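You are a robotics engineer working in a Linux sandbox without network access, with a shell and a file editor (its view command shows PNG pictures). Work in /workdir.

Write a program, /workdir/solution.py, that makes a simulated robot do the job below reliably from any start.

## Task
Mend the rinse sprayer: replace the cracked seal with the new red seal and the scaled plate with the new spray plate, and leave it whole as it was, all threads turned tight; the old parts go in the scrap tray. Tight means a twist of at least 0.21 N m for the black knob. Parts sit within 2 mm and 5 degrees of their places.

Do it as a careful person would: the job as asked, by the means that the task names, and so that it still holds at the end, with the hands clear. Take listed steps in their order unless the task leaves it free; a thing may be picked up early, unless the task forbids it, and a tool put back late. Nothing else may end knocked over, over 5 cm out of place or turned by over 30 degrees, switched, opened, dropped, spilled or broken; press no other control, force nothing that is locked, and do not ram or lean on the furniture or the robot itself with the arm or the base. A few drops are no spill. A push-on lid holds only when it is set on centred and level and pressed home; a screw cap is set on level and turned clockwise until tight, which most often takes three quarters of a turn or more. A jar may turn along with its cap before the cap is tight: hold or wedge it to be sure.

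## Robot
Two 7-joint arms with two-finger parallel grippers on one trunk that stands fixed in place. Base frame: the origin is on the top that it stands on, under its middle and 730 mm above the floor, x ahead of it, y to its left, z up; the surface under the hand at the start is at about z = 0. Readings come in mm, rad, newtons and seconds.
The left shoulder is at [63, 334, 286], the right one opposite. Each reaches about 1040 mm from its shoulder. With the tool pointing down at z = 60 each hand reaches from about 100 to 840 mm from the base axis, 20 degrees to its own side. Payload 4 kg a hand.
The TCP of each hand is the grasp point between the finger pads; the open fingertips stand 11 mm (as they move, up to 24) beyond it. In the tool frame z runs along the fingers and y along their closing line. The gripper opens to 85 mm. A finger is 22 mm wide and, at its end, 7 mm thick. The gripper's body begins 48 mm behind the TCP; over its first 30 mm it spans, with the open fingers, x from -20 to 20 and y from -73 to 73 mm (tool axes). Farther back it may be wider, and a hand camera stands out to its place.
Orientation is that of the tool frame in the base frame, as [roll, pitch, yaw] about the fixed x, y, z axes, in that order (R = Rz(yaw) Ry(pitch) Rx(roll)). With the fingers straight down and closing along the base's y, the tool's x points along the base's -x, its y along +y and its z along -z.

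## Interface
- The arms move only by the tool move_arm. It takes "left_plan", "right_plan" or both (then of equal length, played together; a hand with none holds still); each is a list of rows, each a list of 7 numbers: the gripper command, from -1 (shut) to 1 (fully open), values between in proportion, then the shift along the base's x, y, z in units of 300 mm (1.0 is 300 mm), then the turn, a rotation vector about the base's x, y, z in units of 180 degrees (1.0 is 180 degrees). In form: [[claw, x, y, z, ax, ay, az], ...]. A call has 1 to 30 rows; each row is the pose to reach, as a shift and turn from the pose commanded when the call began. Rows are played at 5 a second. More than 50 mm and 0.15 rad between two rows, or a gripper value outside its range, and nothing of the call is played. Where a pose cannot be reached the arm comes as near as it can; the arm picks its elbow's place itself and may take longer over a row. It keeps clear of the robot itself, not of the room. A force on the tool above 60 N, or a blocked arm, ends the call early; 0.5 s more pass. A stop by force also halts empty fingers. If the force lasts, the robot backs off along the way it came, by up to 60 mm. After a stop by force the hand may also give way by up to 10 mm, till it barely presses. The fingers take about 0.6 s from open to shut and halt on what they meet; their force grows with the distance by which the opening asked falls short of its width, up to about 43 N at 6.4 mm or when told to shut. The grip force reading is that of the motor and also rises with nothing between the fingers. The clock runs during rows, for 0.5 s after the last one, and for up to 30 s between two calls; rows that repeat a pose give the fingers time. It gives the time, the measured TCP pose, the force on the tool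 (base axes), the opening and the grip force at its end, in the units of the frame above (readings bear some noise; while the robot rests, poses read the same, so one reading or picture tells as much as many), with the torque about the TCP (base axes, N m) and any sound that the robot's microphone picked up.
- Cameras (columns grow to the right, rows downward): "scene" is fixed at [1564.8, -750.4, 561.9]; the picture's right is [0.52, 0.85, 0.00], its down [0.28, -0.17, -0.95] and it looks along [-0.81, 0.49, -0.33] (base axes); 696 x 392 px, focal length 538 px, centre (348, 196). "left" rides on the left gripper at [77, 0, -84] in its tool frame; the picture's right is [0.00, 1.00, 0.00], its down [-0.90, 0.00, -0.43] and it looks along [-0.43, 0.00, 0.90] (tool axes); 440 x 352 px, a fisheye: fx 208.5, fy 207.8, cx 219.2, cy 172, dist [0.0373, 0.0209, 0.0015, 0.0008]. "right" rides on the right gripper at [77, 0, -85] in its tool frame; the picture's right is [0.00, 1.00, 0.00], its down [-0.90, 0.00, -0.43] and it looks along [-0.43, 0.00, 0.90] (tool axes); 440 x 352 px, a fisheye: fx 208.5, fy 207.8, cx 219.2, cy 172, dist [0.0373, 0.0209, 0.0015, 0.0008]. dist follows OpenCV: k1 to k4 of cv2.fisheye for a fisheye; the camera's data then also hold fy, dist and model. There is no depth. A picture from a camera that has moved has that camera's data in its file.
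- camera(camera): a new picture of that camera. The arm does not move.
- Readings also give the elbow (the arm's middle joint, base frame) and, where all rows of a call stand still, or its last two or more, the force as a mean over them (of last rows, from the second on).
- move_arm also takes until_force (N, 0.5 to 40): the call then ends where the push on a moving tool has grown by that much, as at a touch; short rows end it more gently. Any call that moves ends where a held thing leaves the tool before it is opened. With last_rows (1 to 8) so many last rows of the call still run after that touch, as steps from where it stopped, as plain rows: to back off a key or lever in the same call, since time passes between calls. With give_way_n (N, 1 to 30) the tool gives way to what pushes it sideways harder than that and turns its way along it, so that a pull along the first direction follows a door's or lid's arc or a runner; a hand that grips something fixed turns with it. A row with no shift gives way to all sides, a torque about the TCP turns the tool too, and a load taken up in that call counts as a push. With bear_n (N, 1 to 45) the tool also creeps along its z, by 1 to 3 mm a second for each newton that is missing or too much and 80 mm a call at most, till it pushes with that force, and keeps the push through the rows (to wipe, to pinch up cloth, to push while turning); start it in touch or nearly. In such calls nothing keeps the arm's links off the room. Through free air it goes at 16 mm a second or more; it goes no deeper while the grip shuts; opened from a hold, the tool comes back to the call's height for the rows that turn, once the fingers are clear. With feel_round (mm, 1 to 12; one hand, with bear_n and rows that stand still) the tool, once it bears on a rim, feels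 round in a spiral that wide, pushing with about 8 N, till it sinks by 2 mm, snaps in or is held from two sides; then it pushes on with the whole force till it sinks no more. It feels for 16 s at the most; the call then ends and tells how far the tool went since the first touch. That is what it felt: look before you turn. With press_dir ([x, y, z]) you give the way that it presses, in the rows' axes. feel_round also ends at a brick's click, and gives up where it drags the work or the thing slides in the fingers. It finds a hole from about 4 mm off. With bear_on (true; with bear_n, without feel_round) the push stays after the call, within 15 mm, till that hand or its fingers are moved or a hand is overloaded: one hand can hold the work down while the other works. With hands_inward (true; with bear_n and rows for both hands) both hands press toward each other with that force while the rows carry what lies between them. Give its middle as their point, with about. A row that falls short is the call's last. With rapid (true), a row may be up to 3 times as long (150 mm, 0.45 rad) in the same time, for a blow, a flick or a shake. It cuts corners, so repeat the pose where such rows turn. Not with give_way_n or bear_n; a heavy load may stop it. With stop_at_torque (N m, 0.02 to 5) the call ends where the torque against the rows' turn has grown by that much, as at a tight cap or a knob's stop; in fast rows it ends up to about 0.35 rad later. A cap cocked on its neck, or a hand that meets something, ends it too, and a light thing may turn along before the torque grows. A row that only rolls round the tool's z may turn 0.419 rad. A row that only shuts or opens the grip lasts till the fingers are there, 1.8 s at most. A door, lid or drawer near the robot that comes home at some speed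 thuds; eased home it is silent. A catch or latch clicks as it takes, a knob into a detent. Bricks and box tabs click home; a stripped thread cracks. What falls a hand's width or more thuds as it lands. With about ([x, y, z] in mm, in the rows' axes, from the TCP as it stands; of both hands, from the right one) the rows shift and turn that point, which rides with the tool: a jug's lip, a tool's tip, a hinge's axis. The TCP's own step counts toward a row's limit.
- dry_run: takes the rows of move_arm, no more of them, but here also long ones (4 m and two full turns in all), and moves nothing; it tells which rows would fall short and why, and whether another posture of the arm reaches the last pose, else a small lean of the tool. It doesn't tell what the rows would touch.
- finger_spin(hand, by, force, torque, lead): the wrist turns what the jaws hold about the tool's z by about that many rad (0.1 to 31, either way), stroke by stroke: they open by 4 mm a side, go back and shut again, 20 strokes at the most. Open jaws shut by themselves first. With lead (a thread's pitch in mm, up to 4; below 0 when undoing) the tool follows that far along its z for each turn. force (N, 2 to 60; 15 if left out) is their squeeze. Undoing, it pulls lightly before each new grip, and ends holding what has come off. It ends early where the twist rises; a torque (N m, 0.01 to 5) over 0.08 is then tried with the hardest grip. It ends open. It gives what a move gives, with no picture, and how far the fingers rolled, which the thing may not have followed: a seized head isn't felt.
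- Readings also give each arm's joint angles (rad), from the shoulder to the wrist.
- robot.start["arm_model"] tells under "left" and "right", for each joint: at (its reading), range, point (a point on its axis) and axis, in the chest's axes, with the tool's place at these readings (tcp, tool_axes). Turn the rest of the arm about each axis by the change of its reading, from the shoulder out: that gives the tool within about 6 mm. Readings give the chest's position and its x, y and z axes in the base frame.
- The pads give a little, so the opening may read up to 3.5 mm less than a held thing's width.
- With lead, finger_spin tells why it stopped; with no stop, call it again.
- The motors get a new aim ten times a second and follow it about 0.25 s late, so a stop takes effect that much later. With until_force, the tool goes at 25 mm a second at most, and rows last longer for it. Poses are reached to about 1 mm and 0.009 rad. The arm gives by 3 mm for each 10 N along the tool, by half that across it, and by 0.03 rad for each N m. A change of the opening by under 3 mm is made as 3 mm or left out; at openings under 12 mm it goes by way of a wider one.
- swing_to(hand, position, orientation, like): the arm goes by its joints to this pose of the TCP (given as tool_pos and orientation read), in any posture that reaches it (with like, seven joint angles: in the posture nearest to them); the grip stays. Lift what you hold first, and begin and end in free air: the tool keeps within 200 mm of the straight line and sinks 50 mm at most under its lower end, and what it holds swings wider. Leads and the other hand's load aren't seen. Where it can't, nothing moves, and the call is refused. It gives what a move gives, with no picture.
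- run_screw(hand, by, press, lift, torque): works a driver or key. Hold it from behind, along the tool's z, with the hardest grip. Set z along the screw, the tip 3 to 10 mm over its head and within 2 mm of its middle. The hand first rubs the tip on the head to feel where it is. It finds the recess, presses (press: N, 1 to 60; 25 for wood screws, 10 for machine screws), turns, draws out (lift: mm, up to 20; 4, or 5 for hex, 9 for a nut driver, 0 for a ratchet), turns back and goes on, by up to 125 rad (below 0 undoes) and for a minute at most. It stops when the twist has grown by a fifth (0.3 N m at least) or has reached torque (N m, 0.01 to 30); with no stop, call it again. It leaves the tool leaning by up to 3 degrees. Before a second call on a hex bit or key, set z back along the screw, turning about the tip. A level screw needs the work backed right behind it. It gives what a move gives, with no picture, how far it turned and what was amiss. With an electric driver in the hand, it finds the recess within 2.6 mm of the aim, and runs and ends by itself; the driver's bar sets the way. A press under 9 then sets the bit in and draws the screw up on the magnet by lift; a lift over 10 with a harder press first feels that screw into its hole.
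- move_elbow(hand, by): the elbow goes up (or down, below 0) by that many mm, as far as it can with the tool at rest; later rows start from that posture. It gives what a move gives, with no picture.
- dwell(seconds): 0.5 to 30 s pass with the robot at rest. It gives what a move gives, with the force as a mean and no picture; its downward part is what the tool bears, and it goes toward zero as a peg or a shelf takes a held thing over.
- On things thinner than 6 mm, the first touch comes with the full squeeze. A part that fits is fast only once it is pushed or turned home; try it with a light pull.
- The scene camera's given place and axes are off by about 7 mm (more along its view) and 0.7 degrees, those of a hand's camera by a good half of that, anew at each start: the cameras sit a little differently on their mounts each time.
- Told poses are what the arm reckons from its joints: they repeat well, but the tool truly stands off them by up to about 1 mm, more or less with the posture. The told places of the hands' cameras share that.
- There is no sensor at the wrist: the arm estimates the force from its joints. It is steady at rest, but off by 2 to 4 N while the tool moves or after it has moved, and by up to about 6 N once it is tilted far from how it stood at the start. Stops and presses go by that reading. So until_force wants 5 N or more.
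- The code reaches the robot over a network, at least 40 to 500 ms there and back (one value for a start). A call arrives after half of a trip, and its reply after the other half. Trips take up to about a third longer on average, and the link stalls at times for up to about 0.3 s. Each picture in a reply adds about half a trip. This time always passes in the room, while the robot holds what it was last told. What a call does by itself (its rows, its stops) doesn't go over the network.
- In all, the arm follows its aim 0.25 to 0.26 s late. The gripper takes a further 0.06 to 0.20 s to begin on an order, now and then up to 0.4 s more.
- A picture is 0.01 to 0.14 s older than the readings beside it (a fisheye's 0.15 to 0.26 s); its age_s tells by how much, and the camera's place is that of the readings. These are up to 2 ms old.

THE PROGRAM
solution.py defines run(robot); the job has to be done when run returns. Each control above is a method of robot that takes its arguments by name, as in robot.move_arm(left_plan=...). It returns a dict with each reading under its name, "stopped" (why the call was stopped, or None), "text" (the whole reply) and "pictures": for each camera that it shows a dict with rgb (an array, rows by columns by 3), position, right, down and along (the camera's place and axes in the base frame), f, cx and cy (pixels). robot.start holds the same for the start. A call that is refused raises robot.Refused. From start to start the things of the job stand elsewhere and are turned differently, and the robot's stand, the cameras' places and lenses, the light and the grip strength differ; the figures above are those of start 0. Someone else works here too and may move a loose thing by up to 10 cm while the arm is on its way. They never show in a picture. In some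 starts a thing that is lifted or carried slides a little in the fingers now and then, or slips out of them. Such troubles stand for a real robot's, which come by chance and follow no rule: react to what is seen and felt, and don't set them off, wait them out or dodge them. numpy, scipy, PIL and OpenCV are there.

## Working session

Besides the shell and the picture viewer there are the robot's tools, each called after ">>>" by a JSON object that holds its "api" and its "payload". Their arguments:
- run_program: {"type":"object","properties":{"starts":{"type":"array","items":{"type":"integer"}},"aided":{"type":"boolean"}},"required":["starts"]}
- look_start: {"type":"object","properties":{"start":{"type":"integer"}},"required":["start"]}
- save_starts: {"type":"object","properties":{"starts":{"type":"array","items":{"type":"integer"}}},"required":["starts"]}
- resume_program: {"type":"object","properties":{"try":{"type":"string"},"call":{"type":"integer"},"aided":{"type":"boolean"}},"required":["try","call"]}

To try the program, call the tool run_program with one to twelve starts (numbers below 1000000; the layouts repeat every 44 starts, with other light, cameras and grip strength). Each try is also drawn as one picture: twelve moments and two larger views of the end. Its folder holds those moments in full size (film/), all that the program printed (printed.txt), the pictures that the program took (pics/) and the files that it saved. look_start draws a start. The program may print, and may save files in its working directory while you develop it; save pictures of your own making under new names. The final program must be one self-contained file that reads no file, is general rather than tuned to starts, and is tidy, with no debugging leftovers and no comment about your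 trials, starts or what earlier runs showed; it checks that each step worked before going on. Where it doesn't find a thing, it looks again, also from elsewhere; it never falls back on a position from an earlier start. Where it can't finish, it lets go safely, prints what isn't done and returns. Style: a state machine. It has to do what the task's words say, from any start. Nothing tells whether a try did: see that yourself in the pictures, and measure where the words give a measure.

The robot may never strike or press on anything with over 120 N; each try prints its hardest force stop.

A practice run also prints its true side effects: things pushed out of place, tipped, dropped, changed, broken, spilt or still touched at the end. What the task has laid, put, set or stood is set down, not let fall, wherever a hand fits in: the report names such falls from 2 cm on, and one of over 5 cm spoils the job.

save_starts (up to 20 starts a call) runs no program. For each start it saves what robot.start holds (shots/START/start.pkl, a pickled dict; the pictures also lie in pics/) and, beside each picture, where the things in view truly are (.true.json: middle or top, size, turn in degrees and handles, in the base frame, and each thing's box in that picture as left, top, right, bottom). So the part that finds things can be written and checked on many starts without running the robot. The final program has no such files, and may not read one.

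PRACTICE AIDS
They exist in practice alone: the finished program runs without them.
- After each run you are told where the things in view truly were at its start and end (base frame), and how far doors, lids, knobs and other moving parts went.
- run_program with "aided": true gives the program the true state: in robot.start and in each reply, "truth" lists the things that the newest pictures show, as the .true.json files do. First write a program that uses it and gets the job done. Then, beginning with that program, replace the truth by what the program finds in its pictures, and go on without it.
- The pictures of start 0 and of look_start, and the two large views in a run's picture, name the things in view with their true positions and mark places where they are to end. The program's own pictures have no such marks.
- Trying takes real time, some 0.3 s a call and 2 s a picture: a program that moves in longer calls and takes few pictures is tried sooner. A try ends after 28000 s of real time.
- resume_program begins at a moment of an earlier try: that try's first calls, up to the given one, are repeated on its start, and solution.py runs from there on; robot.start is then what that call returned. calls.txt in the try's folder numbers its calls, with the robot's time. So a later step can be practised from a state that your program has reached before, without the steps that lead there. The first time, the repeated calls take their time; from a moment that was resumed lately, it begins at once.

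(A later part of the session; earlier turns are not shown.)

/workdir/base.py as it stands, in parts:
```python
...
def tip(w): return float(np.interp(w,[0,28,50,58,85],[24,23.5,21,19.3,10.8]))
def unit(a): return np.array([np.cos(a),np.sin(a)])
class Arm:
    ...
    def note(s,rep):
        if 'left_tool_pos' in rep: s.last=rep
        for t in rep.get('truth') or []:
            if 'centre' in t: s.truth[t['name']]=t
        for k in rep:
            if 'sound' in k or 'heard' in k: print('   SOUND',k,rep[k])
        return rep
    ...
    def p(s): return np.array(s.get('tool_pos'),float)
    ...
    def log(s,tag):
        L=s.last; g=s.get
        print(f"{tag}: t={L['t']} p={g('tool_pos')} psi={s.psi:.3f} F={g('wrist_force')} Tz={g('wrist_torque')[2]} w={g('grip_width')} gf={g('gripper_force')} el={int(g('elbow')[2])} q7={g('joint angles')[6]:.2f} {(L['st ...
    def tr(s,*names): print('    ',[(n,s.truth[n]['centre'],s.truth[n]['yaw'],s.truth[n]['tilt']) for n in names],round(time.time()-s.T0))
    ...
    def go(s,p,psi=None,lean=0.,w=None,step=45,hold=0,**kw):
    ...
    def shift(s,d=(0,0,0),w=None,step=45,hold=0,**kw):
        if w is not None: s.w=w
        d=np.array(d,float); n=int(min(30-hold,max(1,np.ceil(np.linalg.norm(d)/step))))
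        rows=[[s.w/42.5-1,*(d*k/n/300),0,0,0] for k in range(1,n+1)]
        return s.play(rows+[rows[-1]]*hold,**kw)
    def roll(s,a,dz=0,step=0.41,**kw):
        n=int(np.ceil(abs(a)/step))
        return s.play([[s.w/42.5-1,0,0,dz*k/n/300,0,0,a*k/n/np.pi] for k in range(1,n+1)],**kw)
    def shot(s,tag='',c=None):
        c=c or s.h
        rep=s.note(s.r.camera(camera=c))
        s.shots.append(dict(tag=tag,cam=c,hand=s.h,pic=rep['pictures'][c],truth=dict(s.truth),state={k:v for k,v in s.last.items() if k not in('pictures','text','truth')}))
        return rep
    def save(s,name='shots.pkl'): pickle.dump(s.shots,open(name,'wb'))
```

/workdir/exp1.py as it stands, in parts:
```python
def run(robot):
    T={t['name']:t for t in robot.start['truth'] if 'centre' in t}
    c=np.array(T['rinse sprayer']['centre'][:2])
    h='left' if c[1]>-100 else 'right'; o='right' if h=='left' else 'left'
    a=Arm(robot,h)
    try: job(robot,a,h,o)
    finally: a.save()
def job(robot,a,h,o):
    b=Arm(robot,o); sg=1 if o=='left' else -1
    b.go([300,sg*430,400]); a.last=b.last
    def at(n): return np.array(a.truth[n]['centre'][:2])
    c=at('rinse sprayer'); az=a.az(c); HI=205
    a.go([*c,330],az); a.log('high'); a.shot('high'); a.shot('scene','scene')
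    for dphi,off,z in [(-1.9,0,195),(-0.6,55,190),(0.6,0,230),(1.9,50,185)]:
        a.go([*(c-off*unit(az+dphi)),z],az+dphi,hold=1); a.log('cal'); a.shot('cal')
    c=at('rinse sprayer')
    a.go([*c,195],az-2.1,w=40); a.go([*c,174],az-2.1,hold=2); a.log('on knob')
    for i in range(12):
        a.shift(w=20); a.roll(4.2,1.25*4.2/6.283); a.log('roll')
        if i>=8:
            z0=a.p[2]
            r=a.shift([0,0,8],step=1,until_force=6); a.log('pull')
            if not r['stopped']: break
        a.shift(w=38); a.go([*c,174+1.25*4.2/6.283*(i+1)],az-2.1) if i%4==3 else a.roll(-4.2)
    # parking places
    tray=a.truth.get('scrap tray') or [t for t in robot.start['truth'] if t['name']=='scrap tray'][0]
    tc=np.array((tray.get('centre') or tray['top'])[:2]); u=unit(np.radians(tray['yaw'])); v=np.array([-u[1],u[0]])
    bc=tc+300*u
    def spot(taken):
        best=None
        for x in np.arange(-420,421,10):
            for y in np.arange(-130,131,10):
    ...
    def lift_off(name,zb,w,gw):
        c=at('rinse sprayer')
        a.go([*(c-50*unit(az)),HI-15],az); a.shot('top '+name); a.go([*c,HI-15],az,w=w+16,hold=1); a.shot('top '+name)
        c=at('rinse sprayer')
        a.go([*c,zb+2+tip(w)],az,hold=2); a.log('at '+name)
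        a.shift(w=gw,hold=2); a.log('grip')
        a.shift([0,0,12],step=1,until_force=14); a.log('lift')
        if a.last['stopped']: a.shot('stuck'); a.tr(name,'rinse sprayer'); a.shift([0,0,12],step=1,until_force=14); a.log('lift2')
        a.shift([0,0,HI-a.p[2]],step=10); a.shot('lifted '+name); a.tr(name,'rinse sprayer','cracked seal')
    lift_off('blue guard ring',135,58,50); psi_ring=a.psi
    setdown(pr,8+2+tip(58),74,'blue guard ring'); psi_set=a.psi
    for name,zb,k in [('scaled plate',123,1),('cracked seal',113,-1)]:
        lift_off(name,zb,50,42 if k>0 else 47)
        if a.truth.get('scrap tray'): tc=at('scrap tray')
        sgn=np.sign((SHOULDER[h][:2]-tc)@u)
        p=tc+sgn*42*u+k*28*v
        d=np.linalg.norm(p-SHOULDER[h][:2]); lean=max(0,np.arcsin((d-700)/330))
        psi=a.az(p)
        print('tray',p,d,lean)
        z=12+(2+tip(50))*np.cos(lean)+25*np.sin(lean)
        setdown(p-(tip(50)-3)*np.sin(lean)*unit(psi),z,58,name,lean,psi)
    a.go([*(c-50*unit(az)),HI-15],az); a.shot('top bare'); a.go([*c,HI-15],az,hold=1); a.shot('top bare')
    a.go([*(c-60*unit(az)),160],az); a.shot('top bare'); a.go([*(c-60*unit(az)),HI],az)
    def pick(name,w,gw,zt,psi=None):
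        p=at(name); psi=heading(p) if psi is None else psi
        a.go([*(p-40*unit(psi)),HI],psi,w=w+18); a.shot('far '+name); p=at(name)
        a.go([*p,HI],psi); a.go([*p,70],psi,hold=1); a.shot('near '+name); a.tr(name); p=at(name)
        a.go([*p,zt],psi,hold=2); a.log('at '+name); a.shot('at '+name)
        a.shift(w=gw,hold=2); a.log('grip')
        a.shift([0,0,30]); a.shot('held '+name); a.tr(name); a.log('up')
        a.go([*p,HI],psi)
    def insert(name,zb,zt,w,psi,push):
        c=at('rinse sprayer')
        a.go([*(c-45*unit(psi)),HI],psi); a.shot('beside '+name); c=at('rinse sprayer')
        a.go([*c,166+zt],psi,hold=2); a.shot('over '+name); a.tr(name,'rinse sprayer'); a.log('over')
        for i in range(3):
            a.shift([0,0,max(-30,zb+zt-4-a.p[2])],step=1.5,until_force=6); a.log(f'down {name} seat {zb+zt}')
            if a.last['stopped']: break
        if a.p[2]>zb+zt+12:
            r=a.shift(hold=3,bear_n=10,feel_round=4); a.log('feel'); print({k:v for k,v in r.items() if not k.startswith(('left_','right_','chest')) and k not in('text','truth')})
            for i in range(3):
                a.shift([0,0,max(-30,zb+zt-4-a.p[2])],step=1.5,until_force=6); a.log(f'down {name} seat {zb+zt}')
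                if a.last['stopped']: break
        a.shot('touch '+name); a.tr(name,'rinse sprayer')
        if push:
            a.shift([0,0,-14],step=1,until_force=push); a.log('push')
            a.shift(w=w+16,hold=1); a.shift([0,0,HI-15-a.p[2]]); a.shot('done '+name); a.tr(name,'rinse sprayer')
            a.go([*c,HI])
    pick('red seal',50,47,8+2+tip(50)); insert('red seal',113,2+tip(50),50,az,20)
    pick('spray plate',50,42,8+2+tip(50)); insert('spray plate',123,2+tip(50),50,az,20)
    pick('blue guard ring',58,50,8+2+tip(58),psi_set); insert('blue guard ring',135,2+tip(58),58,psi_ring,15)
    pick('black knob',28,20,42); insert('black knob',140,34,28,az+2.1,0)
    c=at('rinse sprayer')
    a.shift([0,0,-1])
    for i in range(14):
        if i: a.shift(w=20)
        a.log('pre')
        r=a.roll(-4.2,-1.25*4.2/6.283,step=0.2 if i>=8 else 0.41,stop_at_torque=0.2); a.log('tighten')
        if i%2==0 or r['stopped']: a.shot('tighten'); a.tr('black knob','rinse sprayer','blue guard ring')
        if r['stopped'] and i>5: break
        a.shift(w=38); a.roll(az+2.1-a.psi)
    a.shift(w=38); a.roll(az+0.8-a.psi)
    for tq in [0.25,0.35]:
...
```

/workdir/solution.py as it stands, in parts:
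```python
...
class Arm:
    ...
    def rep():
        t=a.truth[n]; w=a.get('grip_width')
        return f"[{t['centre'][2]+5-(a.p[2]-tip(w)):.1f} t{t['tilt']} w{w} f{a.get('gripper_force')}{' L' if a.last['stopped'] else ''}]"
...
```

View /workdir/v/a.png

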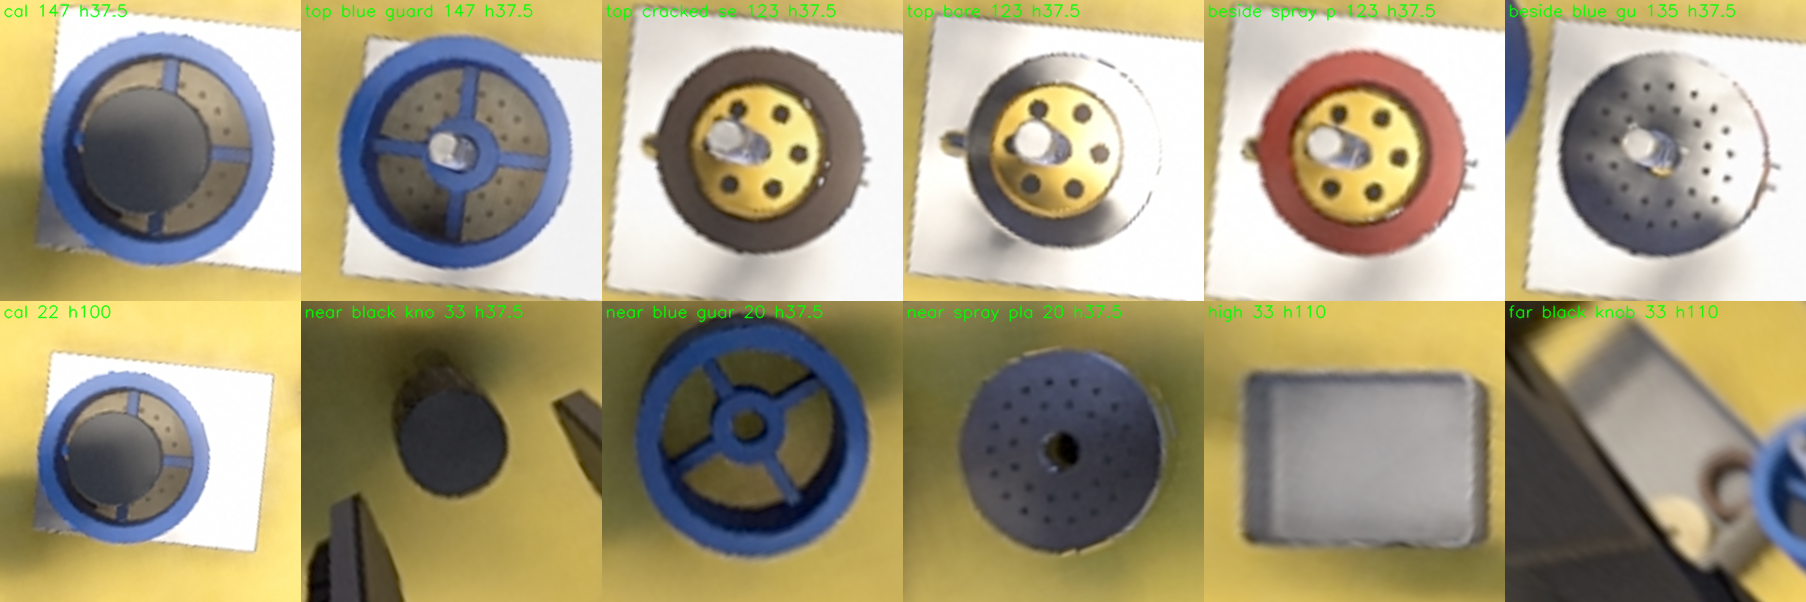

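```bash
cd /workdir; cat > spy.py <<'E'

# ---- development wrapper: records every call, picture and truth ----
import builtins as _b, pickle as _pk, time as _tm, traceback as _tb
_LOG=open('log.txt','w')
class _Spy:
    def __init__(s,r):
        s._r=r; s.Refused=r.Refused; s.rec=[]; s.start=s._note('start',{},r.start)
    def _note(s,name,kw,rep):
        s.rec.append(dict(name=name,kw={k:v for k,v in kw.items()},rep={k:v for k,v in rep.items() if k!='text'},tag=TAG[0]))
        return rep
    def __getattr__(s,n):
        f=getattr(s._r,n)
        return lambda **kw: s._note(n,kw,f(**kw))
TAG=['']; _SPY=[None]
def print(*a):
    t=[r['rep']['t'] for r in _SPY[0].rec if 't' in r['rep']][-1]
    _b.print(f'[{len(_SPY[0].rec)-1} {t:.0f}s]',*a,file=_LOG,flush=True)
_run=run
def run(robot):
    _SPY[0]=sp=_Spy(robot)
    try: _run(sp)
    except Exception:
        print(_tb.format_exc()); raise
    finally:
        _pk.dump(sp.rec,open('rec.pkl','wb'))
        _b.print(open('log.txt').read().strip().split('\n')[-1][:200])
E
python3 - <<'E'
s=open('/workdir/exp1.py').read()
s=s.replace("    finally: a.save()","    finally: pass")
s=s.replace("for dphi,off,z in [(-1.9,0,195),(-0.6,55,190),(0.6,0,230),(1.9,50,185)]","for dphi,off,z in [(1.6,77,190),(0.5,0,195),(-0.5,77,280),(-1.6,77,190)]")
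s=s.replace("a.go([*c,195],az-2.1,w=40); a.go([*c,174],az-2.1,hold=2)","a.go([*c,195],az-2.3,w=40); a.go([*c,174],az-2.3,hold=2)")
s=s.replace("a.shift(w=20); a.roll(4.2,1.25*4.2/6.283)","a.shift(w=0); a.roll(4.6,1.25*4.6/6.283,step=0.23)").replace("if i>=8:\n            z0","if i>=8:\n            z0")
s=s.replace("a.go([*c,174+1.25*4.2/6.283*(i+1)],az-2.1) if i%4==3 else a.roll(-4.2)","a.roll(-4.6,step=0.23)")
s=s.replace("a.go([*(c-50*unit(az)),HI-15],az); a.shot('top '+name); a.go([*c,HI-15],az,w=w+16,hold=1); a.shot('top '+name)","a.go([*(c-77*unit(az)),HI-15],az,w=w+16); a.shot('top '+name); a.go([*c,HI-15],az,w=w+16,hold=1)")
s=s.replace("a.go([*c,zb+2+tip(w)],az,hold=2)","a.go([*c,zb+(1 if w==50 else -1)+tip(w)],az,hold=2)")
s=s.replace("lift_off('blue guard ring',135,58,50)","lift_off('blue guard ring',135,58,36)").replace("42 if k>0 else 47","0 if k>0 else 30")
s=s.replace("a.shift([0,0,HI-a.p[2]],step=10); a.shot('lifted '+name)","a.shift([0,0,HI-a.p[2]],step=10); a.shift([0,0,HI-a.p[2]],step=10); a.go([*(c-77*unit(az)),HI]); a.shot('lifted '+name)")
s=s.replace("p=tc+sgn*42*u+k*28*v","p=tc+sgn*(42 if k>0 else 2)*u+k*16*v")
s=s.replace("a.go([*(c-50*unit(az)),HI-15],az); a.shot('top bare'); a.go([*c,HI-15],az,hold=1); a.shot('top bare')\n    a.go([*(c-60*unit(az)),160],az); a.shot('top bare'); a.go([*(c-60*unit(az)),HI],az)","a.go([*(c-77*unit(az)),HI-15],az); a.shot('top bare')")
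s=s.replace("a.go([*(p-40*unit(psi)),HI],psi,w=w+18); a.shot('far '+name); p=at(name)\n        a.go([*p,HI],psi); a.go([*p,70],psi,hold=1); a.shot('near '+name); a.tr(name); p=at(name)",
 "a.go([*(p-77*unit(psi)),HI],psi,w=w+18); a.shot('far '+name); p=at(name)\n        a.go([*(p-30*unit(psi)),HI],psi); a.go([*(p-30*unit(psi)),72],psi,hold=1); a.shot('near '+name); a.tr(name); p=at(name); a.go([*p,68],psi); p=at(name)")
s=s.replace("; a.shot('at '+name)","")
s=s.replace("a.go([*(c-45*unit(psi)),HI],psi); a.shot('beside '+name)","a.go([*(c-77*unit(psi)),HI],psi); a.shot('beside '+name)")
s=s.replace("pick('red seal',50,47","pick('red seal',50,44").replace("pick('spray plate',50,42","pick('spray plate',50,0").replace("pick('black knob',28,20","pick('black knob',28,0")
s=s.replace("a.shift([0,0,HI-15-a.p[2]]); a.shot('done '+name)","a.shift([0,0,HI-15-a.p[2]]); a.go([*(c-77*unit(psi)),HI-15]); a.shot('done '+name)")
s=s[:s.index("    a.shift([0,0,-1])\n")]+"    a.shift(w=50); a.shift([0,0,30]); a.log('end')\n"
open('/workdir/exp3.py','w').write(s)
b=open('/workdir/base.py').read()
b=b.replace("        rep=s.note(s.r.camera(camera=c))\n","        TAG[0]=tag; rep=s.note(s.r.camera(camera=c))\n")
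open('/workdir/base.py','w').write(b)
E
cat base.py exp3.py spy.py > solution.py
```

```text
(no output)
```

>>> {"api": "run_program", "payload": {"starts": [45,48,49,50,52,54,56,58,64,69,73,77], "aided": true}}

```text
start 45: the program ran to its end; ended at 351 s after 212 calls; force stops 0; side effects: none; picture: runs/011_start45/film.png
truly, at the start (base frame, mm): rinse sprayer middle [630.0, 267.0, 85.0], turned -148.0 degrees; red seal middle [588.0, 109.0, 13.0], turned -179.0 degrees; spray plate middle [429.0, 148.0, 14.0], turned 47.0 degrees; blue guard ring middle [630.0, 267.0, 141.0], turned -148.0 degrees; black knob middle [630.0, 267.0, 152.0], turned -148.0 degrees; cracked seal middle [630.0, 267.0, 118.0], turned -148.0 degrees; scaled plate middle [630.0, 267.0, 129.0], turned -148.0 degrees; scrap tray top [890.0, 200.0, 12.0], turned -180.0 degrees; sprayer leaflet middle [525.0, -133.0, 133.0], turned 171.0 degrees; yellow prep board middle [590.0, 200.0, 4.0], turned -180.0 degrees
truly, at the end (base frame, mm): rinse sprayer middle [626.0, 268.0, 85.0], turned -147.0 degrees; red seal middle [626.0, 268.0, 118.0], turned -82.0 degrees; spray plate middle [626.0, 268.0, 129.0], turned 67.0 degrees; blue guard ring middle [627.0, 267.0, 141.0], turned -145.0 degrees; black knob middle [626.0, 268.0, 160.0], turned 53.0 degrees; cracked seal middle [889.0, 215.0, 17.0], turned -153.0 degrees; scaled plate middle [841.0, 182.0, 18.0], turned -162.0 degrees; scrap tray top [890.0, 200.0, 12.0], turned -180.0 degrees; yellow prep board middle [590.0, 200.0, 4.0], turned 180.0 degrees; scrap tray middle [890.0, 200.0, 21.0], turned -180.0 degrees; sprayer leaflet middle [525.0, -133.0, 133.0], turned 171.0 degrees
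[212 351s] end: t=351.1 p=[626.1, 268.3, 210.2] psi=1.992 F=[-0.3, -0.7, 0.0] Tz=-0.12 w=50.4 gf=0.0 el=600 q7=-1.89

start 48: the program ran to its end; ended at 344 s after 211 calls; force stops 0; side effects: none; picture: runs/011_start48/film.png
truly, at the start (base frame, mm): rinse sprayer middle [515.0, 58.0, 85.0], turned 23.0 degrees; red seal middle [724.0, 80.0, 13.0], turned 101.0 degrees; spray plate middle [638.0, 201.0, 14.0], turned 71.0 degrees; blue guard ring middle [515.0, 58.0, 141.0], turned 23.0 degrees; black knob middle [515.0, 58.0, 152.0], turned 23.0 degrees; cracked seal middle [515.0, 58.0, 118.0], turned 23.0 degrees; scaled plate middle [515.0, 58.0, 129.0], turned 23.0 degrees; scrap tray top [283.0, -129.0, 12.0], turned 45.0 degrees; sprayer leaflet middle [325.0, 342.0, 133.0], turned 48.0 degrees; yellow prep board middle [496.0, 82.0, 4.0], turned 45.0 degrees; scrap tray middle [283.0, -129.0, 21.0], turned 45.0 degrees
truly, at the end (base frame, mm): rinse sprayer middle [512.0, 61.0, 85.0], turned 23.0 degrees; red seal middle [512.0, 62.0, 118.0], turned 90.0 degrees; spray plate middle [512.0, 62.0, 129.0], turned -10.0 degrees; blue guard ring middle [512.0, 61.0, 141.0], turned 24.0 degrees; black knob middle [512.0, 61.0, 160.0], turned -135.0 degrees; cracked seal middle [298.0, -135.0, 17.0], turned -8.0 degrees; scaled plate middle [304.0, -85.0, 18.0], turned -6.0 degrees; scrap tray top [286.0, -127.0, 12.0], turned 44.0 degrees; yellow prep board middle [496.0, 82.0, 4.0], turned 45.0 degrees; sprayer leaflet middle [325.0, 342.0, 133.0], turned 48.0 degrees; scrap tray middle [286.0, -127.0, 21.0], turned 44.0 degrees; teal prep board middle [453.0, 127.0, -226.0], turned 45.0 degrees
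[211 344s] end: t=344.0 p=[512.5, 61.2, 210.9] psi=1.562 F=[0.2, -1.0, -0.3] Tz=0.03 w=50.0 gf=0.1 el=633 q7=-1.93

start 49: the program ran to its end; ended at 376 s after 212 calls; force stops 0; side effects: none; picture: runs/011_start49/film.png
truly, at the start (base frame, mm): rinse sprayer middle [447.0, -3.0, 85.0], turned 94.0 degrees; red seal middle [654.0, 140.0, 13.0], turned -142.0 degrees; spray plate middle [413.0, 132.0, 14.0], turned 51.0 degrees; blue guard ring middle [447.0, -3.0, 141.0], turned 94.0 degrees; black knob middle [447.0, -3.0, 152.0], turned 94.0 degrees; cracked seal middle [447.0, -3.0, 118.0], turned 94.0 degrees; scaled plate middle [447.0, -3.0, 129.0], turned 94.0 degrees; scrap tray top [500.0, -290.0, 12.0], turned 90.0 degrees; yellow prep board middle [500.0, 10.0, 4.0], turned 90.0 degrees; scrap tray middle [500.0, -290.0, 21.0], turned 90.0 degrees; sprayer leaflet middle [182.0, 15.0, 133.0], turned 93.0 degrees
truly, at the end (base frame, mm): rinse sprayer middle [447.0, 2.0, 85.0], turned 94.0 degrees; red seal middle [447.0, 1.0, 118.0], turned -163.0 degrees; spray plate middle [447.0, 1.0, 129.0], turned -92.0 degrees; blue guard ring middle [447.0, 2.0, 141.0], turned 96.0 degrees; black knob middle [447.0, 2.0, 160.0], turned -64.0 degrees; cracked seal middle [517.0, -287.0, 17.0], turned 79.0 degrees; scaled plate middle [483.0, -245.0, 18.0], turned 81.0 degrees; scrap tray top [500.0, -290.0, 12.0], turned 90.0 degrees; yellow prep board middle [500.0, 10.0, 4.0], turned 90.0 degrees; sprayer leaflet middle [182.0, 15.0, 133.0], turned 93.0 degrees; scrap tray middle [500.0, -290.0, 21.0], turned 90.0 degrees
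[212 376s] end: t=375.9 p=[446.0, 3.4, 210.4] psi=1.389 F=[-1.4, 1.8, -0.6] Tz=0.03 w=50.4 gf=0.0 el=643 q7=-1.93

start 50: the program ran to its end; ended at 346 s after 211 calls; force stops 0; side effects: none; picture: runs/011_start50/film.png
truly, at the start (base frame, mm): rinse sprayer middle [609.0, 210.0, 85.0], turned 129.0 degrees; red seal middle [395.0, 362.0, 13.0], turned -166.0 degrees; spray plate middle [383.0, 244.0, 14.0], turned -129.0 degrees; blue guard ring middle [608.0, 210.0, 141.0], turned 129.0 degrees; black knob middle [609.0, 210.0, 152.0], turned 129.0 degrees; cracked seal middle [608.0, 210.0, 118.0], turned 129.0 degrees; scaled plate middle [608.0, 210.0, 129.0], turned 129.0 degrees; scrap tray top [890.0, 200.0, 12.0], turned -180.0 degrees; sprayer leaflet middle [516.0, -131.0, 133.0], turned 174.0 degrees; yellow prep board middle [590.0, 200.0, 4.0], turned -180.0 degrees
truly, at the end (base frame, mm): rinse sprayer middle [608.0, 211.0, 85.0], turned 127.0 degrees; red seal middle [608.0, 210.0, 118.0], turned 174.0 degrees; spray plate middle [608.0, 210.0, 129.0], turned -127.0 degrees; blue guard ring middle [608.0, 210.0, 141.0], turned 124.0 degrees; black knob middle [608.0, 211.0, 160.0], turned -14.0 degrees; cracked seal middle [888.0, 215.0, 17.0], turned 135.0 degrees; scaled plate middle [843.0, 182.0, 18.0], turned 126.0 degrees; scrap tray top [890.0, 200.0, 12.0], turned -180.0 degrees; yellow prep board middle [590.0, 200.0, 4.0], turned 180.0 degrees; scrap tray middle [890.0, 200.0, 21.0], turned -180.0 degrees; sprayer leaflet middle [516.0, -131.0, 133.0], turned 174.0 degrees; brown carton back bottom flap middle [515.0, 229.0, -210.0], turned to 0.0 degrees (shut 90.0, open 0.0); brown carton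 front bottom flap middle [685.0, 229.0, -220.0], turned to 0.0 degrees (shut 90.0, open 0.0); brown carton left bottom flap middle [720.0, 225.0, -213.0], turned to 0.0 degrees (shut 90.0, open 0.0); teal prep board middle [590.0, 130.0, -226.0], turned 180.0 degrees
truly, parts that move: brown carton back bottom flap turns from 90 (shut) to 0 (open) degrees: 0 at the start, 0 to 0 on the way, 0 at the end; brown carton front bottom flap turns from 90 (shut) to 0 (open) degrees: 0 at the start, 0 to 0 on the way, 0 at the end; brown carton left bottom flap turns from 90 (shut) to 0 (open) degrees: 0 at the start, 0 to 0 on the way, 0 at the end
[211 346s] end: t=345.7 p=[608.0, 210.5, 210.8] psi=1.888 F=[-1.9, -0.8, 0.3] Tz=0.06 w=50.5 gf=0.0 el=609 q7=-1.88

start 52: the program ran to its end; ended at 333 s after 210 calls; force stops 0; side effects: none; picture: runs/011_start52/film.png
truly, at the start (base frame, mm): rinse sprayer middle [478.0, -13.0, 85.0], turned 130.0 degrees; red seal middle [541.0, 261.0, 13.0], turned 109.0 degrees; spray plate middle [399.0, 259.0, 14.0], turned 160.0 degrees; blue guard ring middle [478.0, -13.0, 141.0], turned 130.0 degrees; black knob middle [478.0, -13.0, 152.0], turned 130.0 degrees; cracked seal middle [478.0, -13.0, 118.0], turned 130.0 degrees; scaled plate middle [478.0, -13.0, 129.0], turned 130.0 degrees; scrap tray top [493.0, -257.0, 12.0], turned 90.0 degrees; sprayer leaflet middle [187.0, 63.0, 133.0], turned 92.0 degrees; scrap tray middle [493.0, -257.0, 21.0], turned 90.0 degrees; yellow prep board middle [492.0, 43.0, 4.0], turned 90.0 degrees
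truly, at the end (base frame, mm): rinse sprayer middle [475.0, -12.0, 85.0], turned 125.0 degrees; red seal middle [541.0, 260.0, 13.0], turned 112.0 degrees; spray plate middle [475.0, -12.0, 129.0], turned 134.0 degrees; blue guard ring middle [526.0, 45.0, 25.0], turned 138.0 degrees; black knob middle [475.0, -12.0, 160.0], turned -27.0 degrees; cracked seal middle [508.0, -256.0, 17.0], turned 109.0 degrees; scaled plate middle [476.0, -215.0, 18.0], turned 112.0 degrees; scrap tray top [493.0, -257.0, 12.0], turned 90.0 degrees; yellow prep board middle [492.0, 43.0, 4.0], turned 90.0 degrees; scrap tray middle [493.0, -257.0, 21.0], turned 90.0 degrees; sprayer leaflet middle [187.0, 63.0, 133.0], turned 92.0 degrees
[210 333s] end: t=333.3 p=[475.9, -11.8, 212.2] psi=1.419 F=[0.8, -0.2, -1.2] Tz=0.03 w=49.5 gf=0.1 el=614 q7=-1.80

start 54: the program ran to its end; ended at 356 s after 210 calls; force stops 0; side effects: none; picture: runs/011_start54/film.png
truly, at the start (base frame, mm): rinse sprayer middle [570.0, 240.0, 85.0], turned -153.0 degrees; red seal middle [392.0, 97.0, 13.0], turned -46.0 degrees; spray plate middle [401.0, 277.0, 14.0], turned 41.0 degrees; blue guard ring middle [570.0, 240.0, 141.0], turned -153.0 degrees; black knob middle [570.0, 240.0, 152.0], turned -153.0 degrees; cracked seal middle [570.0, 240.0, 118.0], turned -153.0 degrees; scaled plate middle [570.0, 240.0, 129.0], turned -153.0 degrees; scrap tray top [890.0, 200.0, 12.0], turned -180.0 degrees; sprayer leaflet middle [534.0, -138.0, 133.0], turned -173.0 degrees
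truly, at the end (base frame, mm): rinse sprayer middle [569.0, 240.0, 85.0], turned -152.0 degrees; red seal middle [570.0, 241.0, 118.0], turned -16.0 degrees; spray plate middle [570.0, 240.0, 129.0], turned -93.0 degrees; blue guard ring middle [569.0, 240.0, 141.0], turned -151.0 degrees; black knob middle [569.0, 240.0, 160.0], turned 49.0 degrees; cracked seal middle [893.0, 214.0, 17.0], turned -153.0 degrees; scaled plate middle [846.0, 183.0, 18.0], turned -162.0 degrees; scrap tray top [890.0, 200.0, 12.0], turned 180.0 degrees; yellow prep board middle [590.0, 200.0, 4.0], turned -180.0 degrees; scrap tray middle [890.0, 200.0, 21.0], turned 180.0 degrees; sprayer leaflet middle [534.0, -138.0, 133.0], turned -173.0 degrees; brown carton front bottom flap middle [685.0, 229.0, -220.0], turned to 0.0 degrees (shut 90.0, open 0.0)
truly, parts that move: brown carton front bottom flap turns from 90 (shut) to 0 (open) degrees: 0 at the start, 0 to 0 on the way, 0 at the end
[210 356s] end: t=355.7 p=[568.8, 240.7, 210.8] psi=1.929 F=[1.4, -0.5, -0.8] Tz=0.16 w=50.3 gf=0.0 el=633 q7=-1.87

start 56: the program ran to its end; ended at 372 s after 211 calls; force stops 0; side effects: none; picture: runs/011_start56/film.png
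truly, at the start (base frame, mm): rinse sprayer middle [420.0, 97.0, 85.0], turned 115.0 degrees; red seal middle [584.0, 145.0, 13.0], turned 132.0 degrees; spray plate middle [592.0, 348.0, 14.0], turned 20.0 degrees; blue guard ring middle [420.0, 97.0, 141.0], turned 115.0 degrees; black knob middle [420.0, 97.0, 152.0], turned 115.0 degrees; cracked seal middle [420.0, 97.0, 118.0], turned 115.0 degrees; scaled plate middle [420.0, 97.0, 129.0], turned 115.0 degrees; scrap tray top [490.0, -226.0, 12.0], turned 90.0 degrees; scrap tray middle [490.0, -226.0, 21.0], turned 90.0 degrees; yellow prep board middle [491.0, 74.0, 4.0], turned 90.0 degrees; sprayer leaflet middle [192.0, 27.0, 133.0], turned 90.0 degrees
truly, at the end (base frame, mm): rinse sprayer middle [419.0, 100.0, 85.0], turned 115.0 degrees; red seal middle [419.0, 99.0, 118.0], turned 86.0 degrees; spray plate middle [477.0, 137.0, 26.0], turned 116.0 degrees; blue guard ring middle [464.0, -180.0, 30.0], turned 103.0 degrees; black knob middle [419.0, 100.0, 160.0], turned -41.0 degrees; cracked seal middle [510.0, -228.0, 17.0], turned 98.0 degrees; scaled plate middle [475.0, -186.0, 18.0], turned 97.0 degrees; scrap tray top [494.0, -231.0, 12.0], turned 90.0 degrees; yellow prep board middle [491.0, 74.0, 4.0], turned 90.0 degrees; sprayer leaflet middle [192.0, 27.0, 133.0], turned 90.0 degrees; scrap tray middle [494.0, -231.0, 21.0], turned 90.0 degrees; teal prep board middle [430.0, 110.0, -226.0], turned 90.0 degrees; brown carton back bottom flap middle [529.0, 185.0, -210.0], turned to 0.0 degrees (shut 90.0, open 0.0)
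truly, parts that move: brown carton left bottom flap turns from 90 (shut) to 0 (open) degrees: 0 at the start, 0 to 0 on the way, 0 at the end; brown carton front bottom flap turns from 90 (shut) to 0 (open) degrees: 0 at the start, 0 to 0 on the way, 0 at the end; brown carton back bottom flap turns from 90 (shut) to 0 (open) degrees: 0 at the start, 0 to 0 on the way, 0 at the end
[211 372s] end: t=371.9 p=[419.1, 99.8, 211.4] psi=1.525 F=[0.2, 0.1, 1.1] Tz=0.0 w=50.4 gf=0.0 el=675 q7=-1.93

start 58: the program ran to its end; ended at 457 s after 213 calls; force stops 0; side effects: none; picture: runs/011_start58/film.png
truly, at the start (base frame, mm): rinse sprayer middle [656.0, 187.0, 85.0], turned 154.0 degrees; red seal middle [407.0, 78.0, 13.0], turned -175.0 degrees; spray plate middle [483.0, 270.0, 14.0], turned -78.0 degrees; blue guard ring middle [656.0, 187.0, 141.0], turned 154.0 degrees; black knob middle [656.0, 187.0, 152.0], turned 154.0 degrees; cracked seal middle [656.0, 187.0, 118.0], turned 154.0 degrees; scaled plate middle [656.0, 187.0, 129.0], turned 154.0 degrees; scrap tray top [898.0, 190.0, 12.0], turned -180.0 degrees; sprayer leaflet middle [579.0, -130.0, 133.0], turned 175.0 degrees; yellow prep board middle [598.0, 189.0, 4.0], turned -180.0 degrees
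truly, at the end (base frame, mm): rinse sprayer middle [656.0, 188.0, 85.0], turned 145.0 degrees; red seal middle [657.0, 187.0, 118.0], turned -154.0 degrees; spray plate middle [657.0, 188.0, 129.0], turned 138.0 degrees; blue guard ring middle [656.0, 188.0, 141.0], turned 145.0 degrees; black knob middle [656.0, 188.0, 160.0], turned -3.0 degrees; cracked seal middle [900.0, 207.0, 17.0], turned 148.0 degrees; scaled plate middle [855.0, 174.0, 18.0], turned 141.0 degrees; scrap tray top [898.0, 190.0, 12.0], turned -180.0 degrees; yellow prep board middle [598.0, 189.0, 4.0], turned -180.0 degrees; scrap tray middle [898.0, 190.0, 21.0], turned -180.0 degrees; sprayer leaflet middle [579.0, -130.0, 133.0], turned 175.0 degrees; brown carton left bottom flap middle [720.0, 225.0, -213.0], turned to 0.0 degrees (shut 90.0, open 0.0); brown carton left wall middle [720.0, 135.0, -213.0], turned to 2.0 degrees (shut 90.0, open 0.0); brown carton front bottom flap middle [685.0, 229.0, -220.0], turned to 0.0 degrees (shut 90.0, open 0.0); teal prep board middle [590.0, 130.0, -226.0], turned 180.0 degrees; brown carton back bottom flap middle [515.0, 229.0, -210.0], turned to 0.0 degrees (shut 90.0, open 0.0)
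truly, parts that move: brown carton left wall turns from 90 (shut) to 0 (open) degrees: 2 at the start, 2 to 2 on the way, 2 at the end; brown carton back wall turns from 90 (shut) to 0 (open) degrees: 178 at the start, 178 to 178 on the way, 178 at the end; brown carton left bottom flap turns from 90 (shut) to 0 (open) degrees: 0 at the start, 0 to 0 on the way, 0 at the end; brown carton front bottom flap turns from 90 (shut) to 0 (open) degrees: 0 at the start, 0 to 0 on the way, 0 at the end; brown carton back bottom flap turns from 90 (shut) to 0 (open) degrees: 0 at the start, 0 to 0 on the way, 0 at the end
[213 456s] end: t=456.4 p=[655.1, 187.8, 211.6] psi=1.862 F=[-1.3, -1.5, -1.4] Tz=-0.15 w=49.7 gf=0.1 el=474 q7=-2.61

start 64: the program ran to its end; ended at 376 s after 211 calls; force stops 0; side effects: none; picture: runs/011_start64/film.png
truly, at the start (base frame, mm): rinse sprayer middle [459.0, 71.0, 85.0], turned 83.0 degrees; red seal middle [589.0, 71.0, 13.0], turned 75.0 degrees; spray plate middle [654.0, 216.0, 14.0], turned -170.0 degrees; blue guard ring middle [459.0, 71.0, 141.0], turned 83.0 degrees; black knob middle [459.0, 71.0, 152.0], turned 83.0 degrees; cracked seal middle [459.0, 71.0, 118.0], turned 83.0 degrees; scaled plate middle [459.0, 71.0, 129.0], turned 83.0 degrees; scrap tray top [500.0, -290.0, 12.0], turned 90.0 degrees; sprayer leaflet middle [206.0, 33.0, 133.0], turned 90.0 degrees; scrap tray middle [500.0, -290.0, 21.0], turned 90.0 degrees; yellow prep board middle [500.0, 10.0, 4.0], turned 90.0 degrees
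truly, at the end (base frame, mm): rinse sprayer middle [459.0, 71.0, 85.0], turned 88.0 degrees; red seal middle [459.0, 71.0, 118.0], turned 46.0 degrees; spray plate middle [459.0, 71.0, 129.0], turned 168.0 degrees; blue guard ring middle [459.0, 72.0, 141.0], turned 80.0 degrees; black knob middle [459.0, 71.0, 160.0], turned -75.0 degrees; cracked seal middle [517.0, -289.0, 17.0], turned 67.0 degrees; scaled plate middle [482.0, -245.0, 18.0], turned 66.0 degrees; scrap tray top [500.0, -290.0, 12.0], turned 90.0 degrees; yellow prep board middle [500.0, 10.0, 4.0], turned 90.0 degrees; sprayer leaflet middle [206.0, 33.0, 133.0], turned 90.0 degrees; scrap tray middle [500.0, -290.0, 21.0], turned 90.0 degrees
[211 376s] end: t=375.6 p=[456.5, 71.2, 211.3] psi=1.513 F=[-0.2, 0.5, -0.5] Tz=-0.12 w=49.6 gf=0.0 el=646 q7=-1.75

start 69: the program ran to its end; ended at 396 s after 209 calls; force stops 0; side effects: none; picture: runs/011_start69/film.png
truly, at the start (base frame, mm): rinse sprayer middle [489.0, 77.0, 85.0], turned 96.0 degrees; red seal middle [605.0, 244.0, 13.0], turned -174.0 degrees; spray plate middle [506.0, 213.0, 14.0], turned 10.0 degrees; blue guard ring middle [489.0, 77.0, 141.0], turned 96.0 degrees; black knob middle [489.0, 77.0, 152.0], turned 96.0 degrees; cracked seal middle [489.0, 77.0, 118.0], turned 96.0 degrees; scaled plate middle [489.0, 77.0, 129.0], turned 96.0 degrees; scrap tray top [495.0, -275.0, 12.0], turned 90.0 degrees; sprayer leaflet middle [181.0, -3.0, 133.0], turned 87.0 degrees; yellow prep board middle [495.0, 25.0, 4.0], turned 90.0 degrees; scrap tray middle [495.0, -275.0, 21.0], turned 90.0 degrees
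truly, at the end (base frame, mm): rinse sprayer middle [489.0, 77.0, 85.0], turned 97.0 degrees; red seal middle [489.0, 76.0, 118.0], turned 165.0 degrees; spray plate middle [490.0, 76.0, 129.0], turned -103.0 degrees; blue guard ring middle [489.0, 78.0, 141.0], turned 97.0 degrees; black knob middle [489.0, 77.0, 160.0], turned -61.0 degrees; cracked seal middle [512.0, -275.0, 17.0], turned 71.0 degrees; scaled plate middle [477.0, -231.0, 18.0], turned 74.0 degrees; scrap tray top [495.0, -275.0, 12.0], turned 90.0 degrees; yellow prep board middle [495.0, 25.0, 4.0], turned 90.0 degrees; sprayer leaflet middle [181.0, -3.0, 133.0], turned 87.0 degrees; scrap tray middle [495.0, -275.0, 21.0], turned 90.0 degrees; teal prep board middle [430.0, 10.0, -226.0], turned 90.0 degrees
[209 396s] end: t=396.1 p=[489.4, 77.9, 212.4] psi=1.564 F=[-0.1, -0.4, -1.5] Tz=-0.16 w=50.5 gf=0.0 el=631 q7=-1.73

start 73: the program ran to its end; ended at 383 s after 213 calls; force stops 0; side effects: none; picture: runs/011_start73/film.png
truly, at the start (base frame, mm): rinse sprayer middle [428.0, 73.0, 85.0], turned 50.0 degrees; red seal middle [583.0, 103.0, 13.0], turned -127.0 degrees; spray plate middle [500.0, 240.0, 14.0], turned 59.0 degrees; blue guard ring middle [428.0, 73.0, 141.0], turned 50.0 degrees; black knob middle [428.0, 73.0, 152.0], turned 50.0 degrees; cracked seal middle [428.0, 73.0, 118.0], turned 50.0 degrees; scaled plate middle [428.0, 73.0, 129.0], turned 50.0 degrees; scrap tray top [282.0, -133.0, 12.0], turned 45.0 degrees; sprayer leaflet middle [234.0, 262.0, 133.0], turned 43.0 degrees; yellow prep board middle [495.0, 78.0, 4.0], turned 45.0 degrees; scrap tray middle [282.0, -133.0, 21.0], turned 45.0 degrees
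truly, at the end (base frame, mm): rinse sprayer middle [430.0, 72.0, 85.0], turned 41.0 degrees; red seal middle [560.0, 99.0, 13.0], turned -131.0 degrees; spray plate middle [429.0, 72.0, 129.0], turned -46.0 degrees; blue guard ring middle [431.0, 72.0, 141.0], turned 54.0 degrees; black knob middle [430.0, 72.0, 160.0], turned -110.0 degrees; cracked seal middle [297.0, -140.0, 17.0], turned 15.0 degrees; scaled plate middle [303.0, -90.0, 18.0], turned 16.0 degrees; scrap tray top [285.0, -130.0, 12.0], turned 44.0 degrees; yellow prep board middle [495.0, 78.0, 4.0], turned 45.0 degrees; sprayer leaflet middle [234.0, 262.0, 133.0], turned 43.0 degrees; scrap tray middle [285.0, -130.0, 21.0], turned 44.0 degrees; teal prep board middle [453.0, 127.0, -226.0], turned 45.0 degrees
[213 383s] end: t=383.2 p=[428.6, 73.9, 211.8] psi=1.492 F=[-0.8, 1.3, -0.2] Tz=-0.04 w=50.0 gf=0.1 el=669 q7=-2.01

start 77: the program ran to its end; ended at 361 s after 211 calls; force stops 0; side effects: none; picture: runs/011_start77/film.png
truly, at the start (base frame, mm): rinse sprayer middle [609.0, -131.0, 85.0], turned 6.0 degrees; red seal middle [769.0, -309.0, 13.0], turned 178.0 degrees; spray plate middle [738.0, -169.0, 14.0], turned -19.0 degrees; blue guard ring middle [609.0, -131.0, 141.0], turned 6.0 degrees; black knob middle [609.0, -131.0, 152.0], turned 6.0 degrees; cracked seal middle [609.0, -131.0, 118.0], turned 6.0 degrees; scaled plate middle [609.0, -131.0, 129.0], turned 6.0 degrees; scrap tray top [335.0, -195.0, 12.0], turned 0.0 degrees; sprayer leaflet middle [536.0, 133.0, 133.0], turned 8.0 degrees; scrap tray middle [335.0, -195.0, 21.0], turned 0.0 degrees
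truly, at the end (base frame, mm): rinse sprayer middle [610.0, -131.0, 85.0], turned 0.0 degrees; red seal middle [611.0, -130.0, 118.0], turned -163.0 degrees; spray plate middle [610.0, -131.0, 129.0], turned 17.0 degrees; blue guard ring middle [611.0, -131.0, 141.0], turned 0.0 degrees; black knob middle [610.0, -131.0, 160.0], turned -158.0 degrees; cracked seal middle [333.0, -211.0, 17.0], turned -5.0 degrees; scaled plate middle [286.0, -171.0, 18.0], turned 22.0 degrees; scrap tray top [335.0, -195.0, 12.0], turned 0.0 degrees; yellow prep board middle [635.0, -193.0, 4.0], turned 0.0 degrees; sprayer leaflet middle [536.0, 133.0, 133.0], turned 8.0 degrees; scrap tray middle [335.0, -195.0, 21.0], turned 0.0 degrees; teal prep board middle [610.0, -130.0, -226.0], turned 0.0 degrees; brown carton back bottom flap middle [685.0, -229.0, -210.0], turned to 0.0 degrees (shut 90.0, open 0.0)
truly, parts that move: brown carton back bottom flap turns from 90 (shut) to 0 (open) degrees: 0 at the start, 0 to 0 on the way, 0 at the end; brown carton right bottom flap turns from 90 (shut) to 0 (open) degrees: -0 at the start, -0 to -0 on the way, -0 at the end; brown carton front bottom flap turns from 90 (shut) to 0 (open) degrees: 0 at the start, 0 to 0 on the way, 0 at the end; brown carton left bottom flap turns from 90 (shut) to 0 (open) degrees: 0 at the start, 0 to 0 on the way, 0 at the end
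solution.py:134: RuntimeWarning: invalid value encountered in arcsin
  d=np.linalg.norm(p-SHOULDER[h][:2]); lean=max(0,np.arcsin((d-700)/330))
[211 361s] end: t=360.6 p=[609.8, -130.8, 210.2] psi=2.454 F=[1.4, 0.2, -1.1] Tz=-0.05 w=50.4 gf=0.1 el=587 q7=1.90
```

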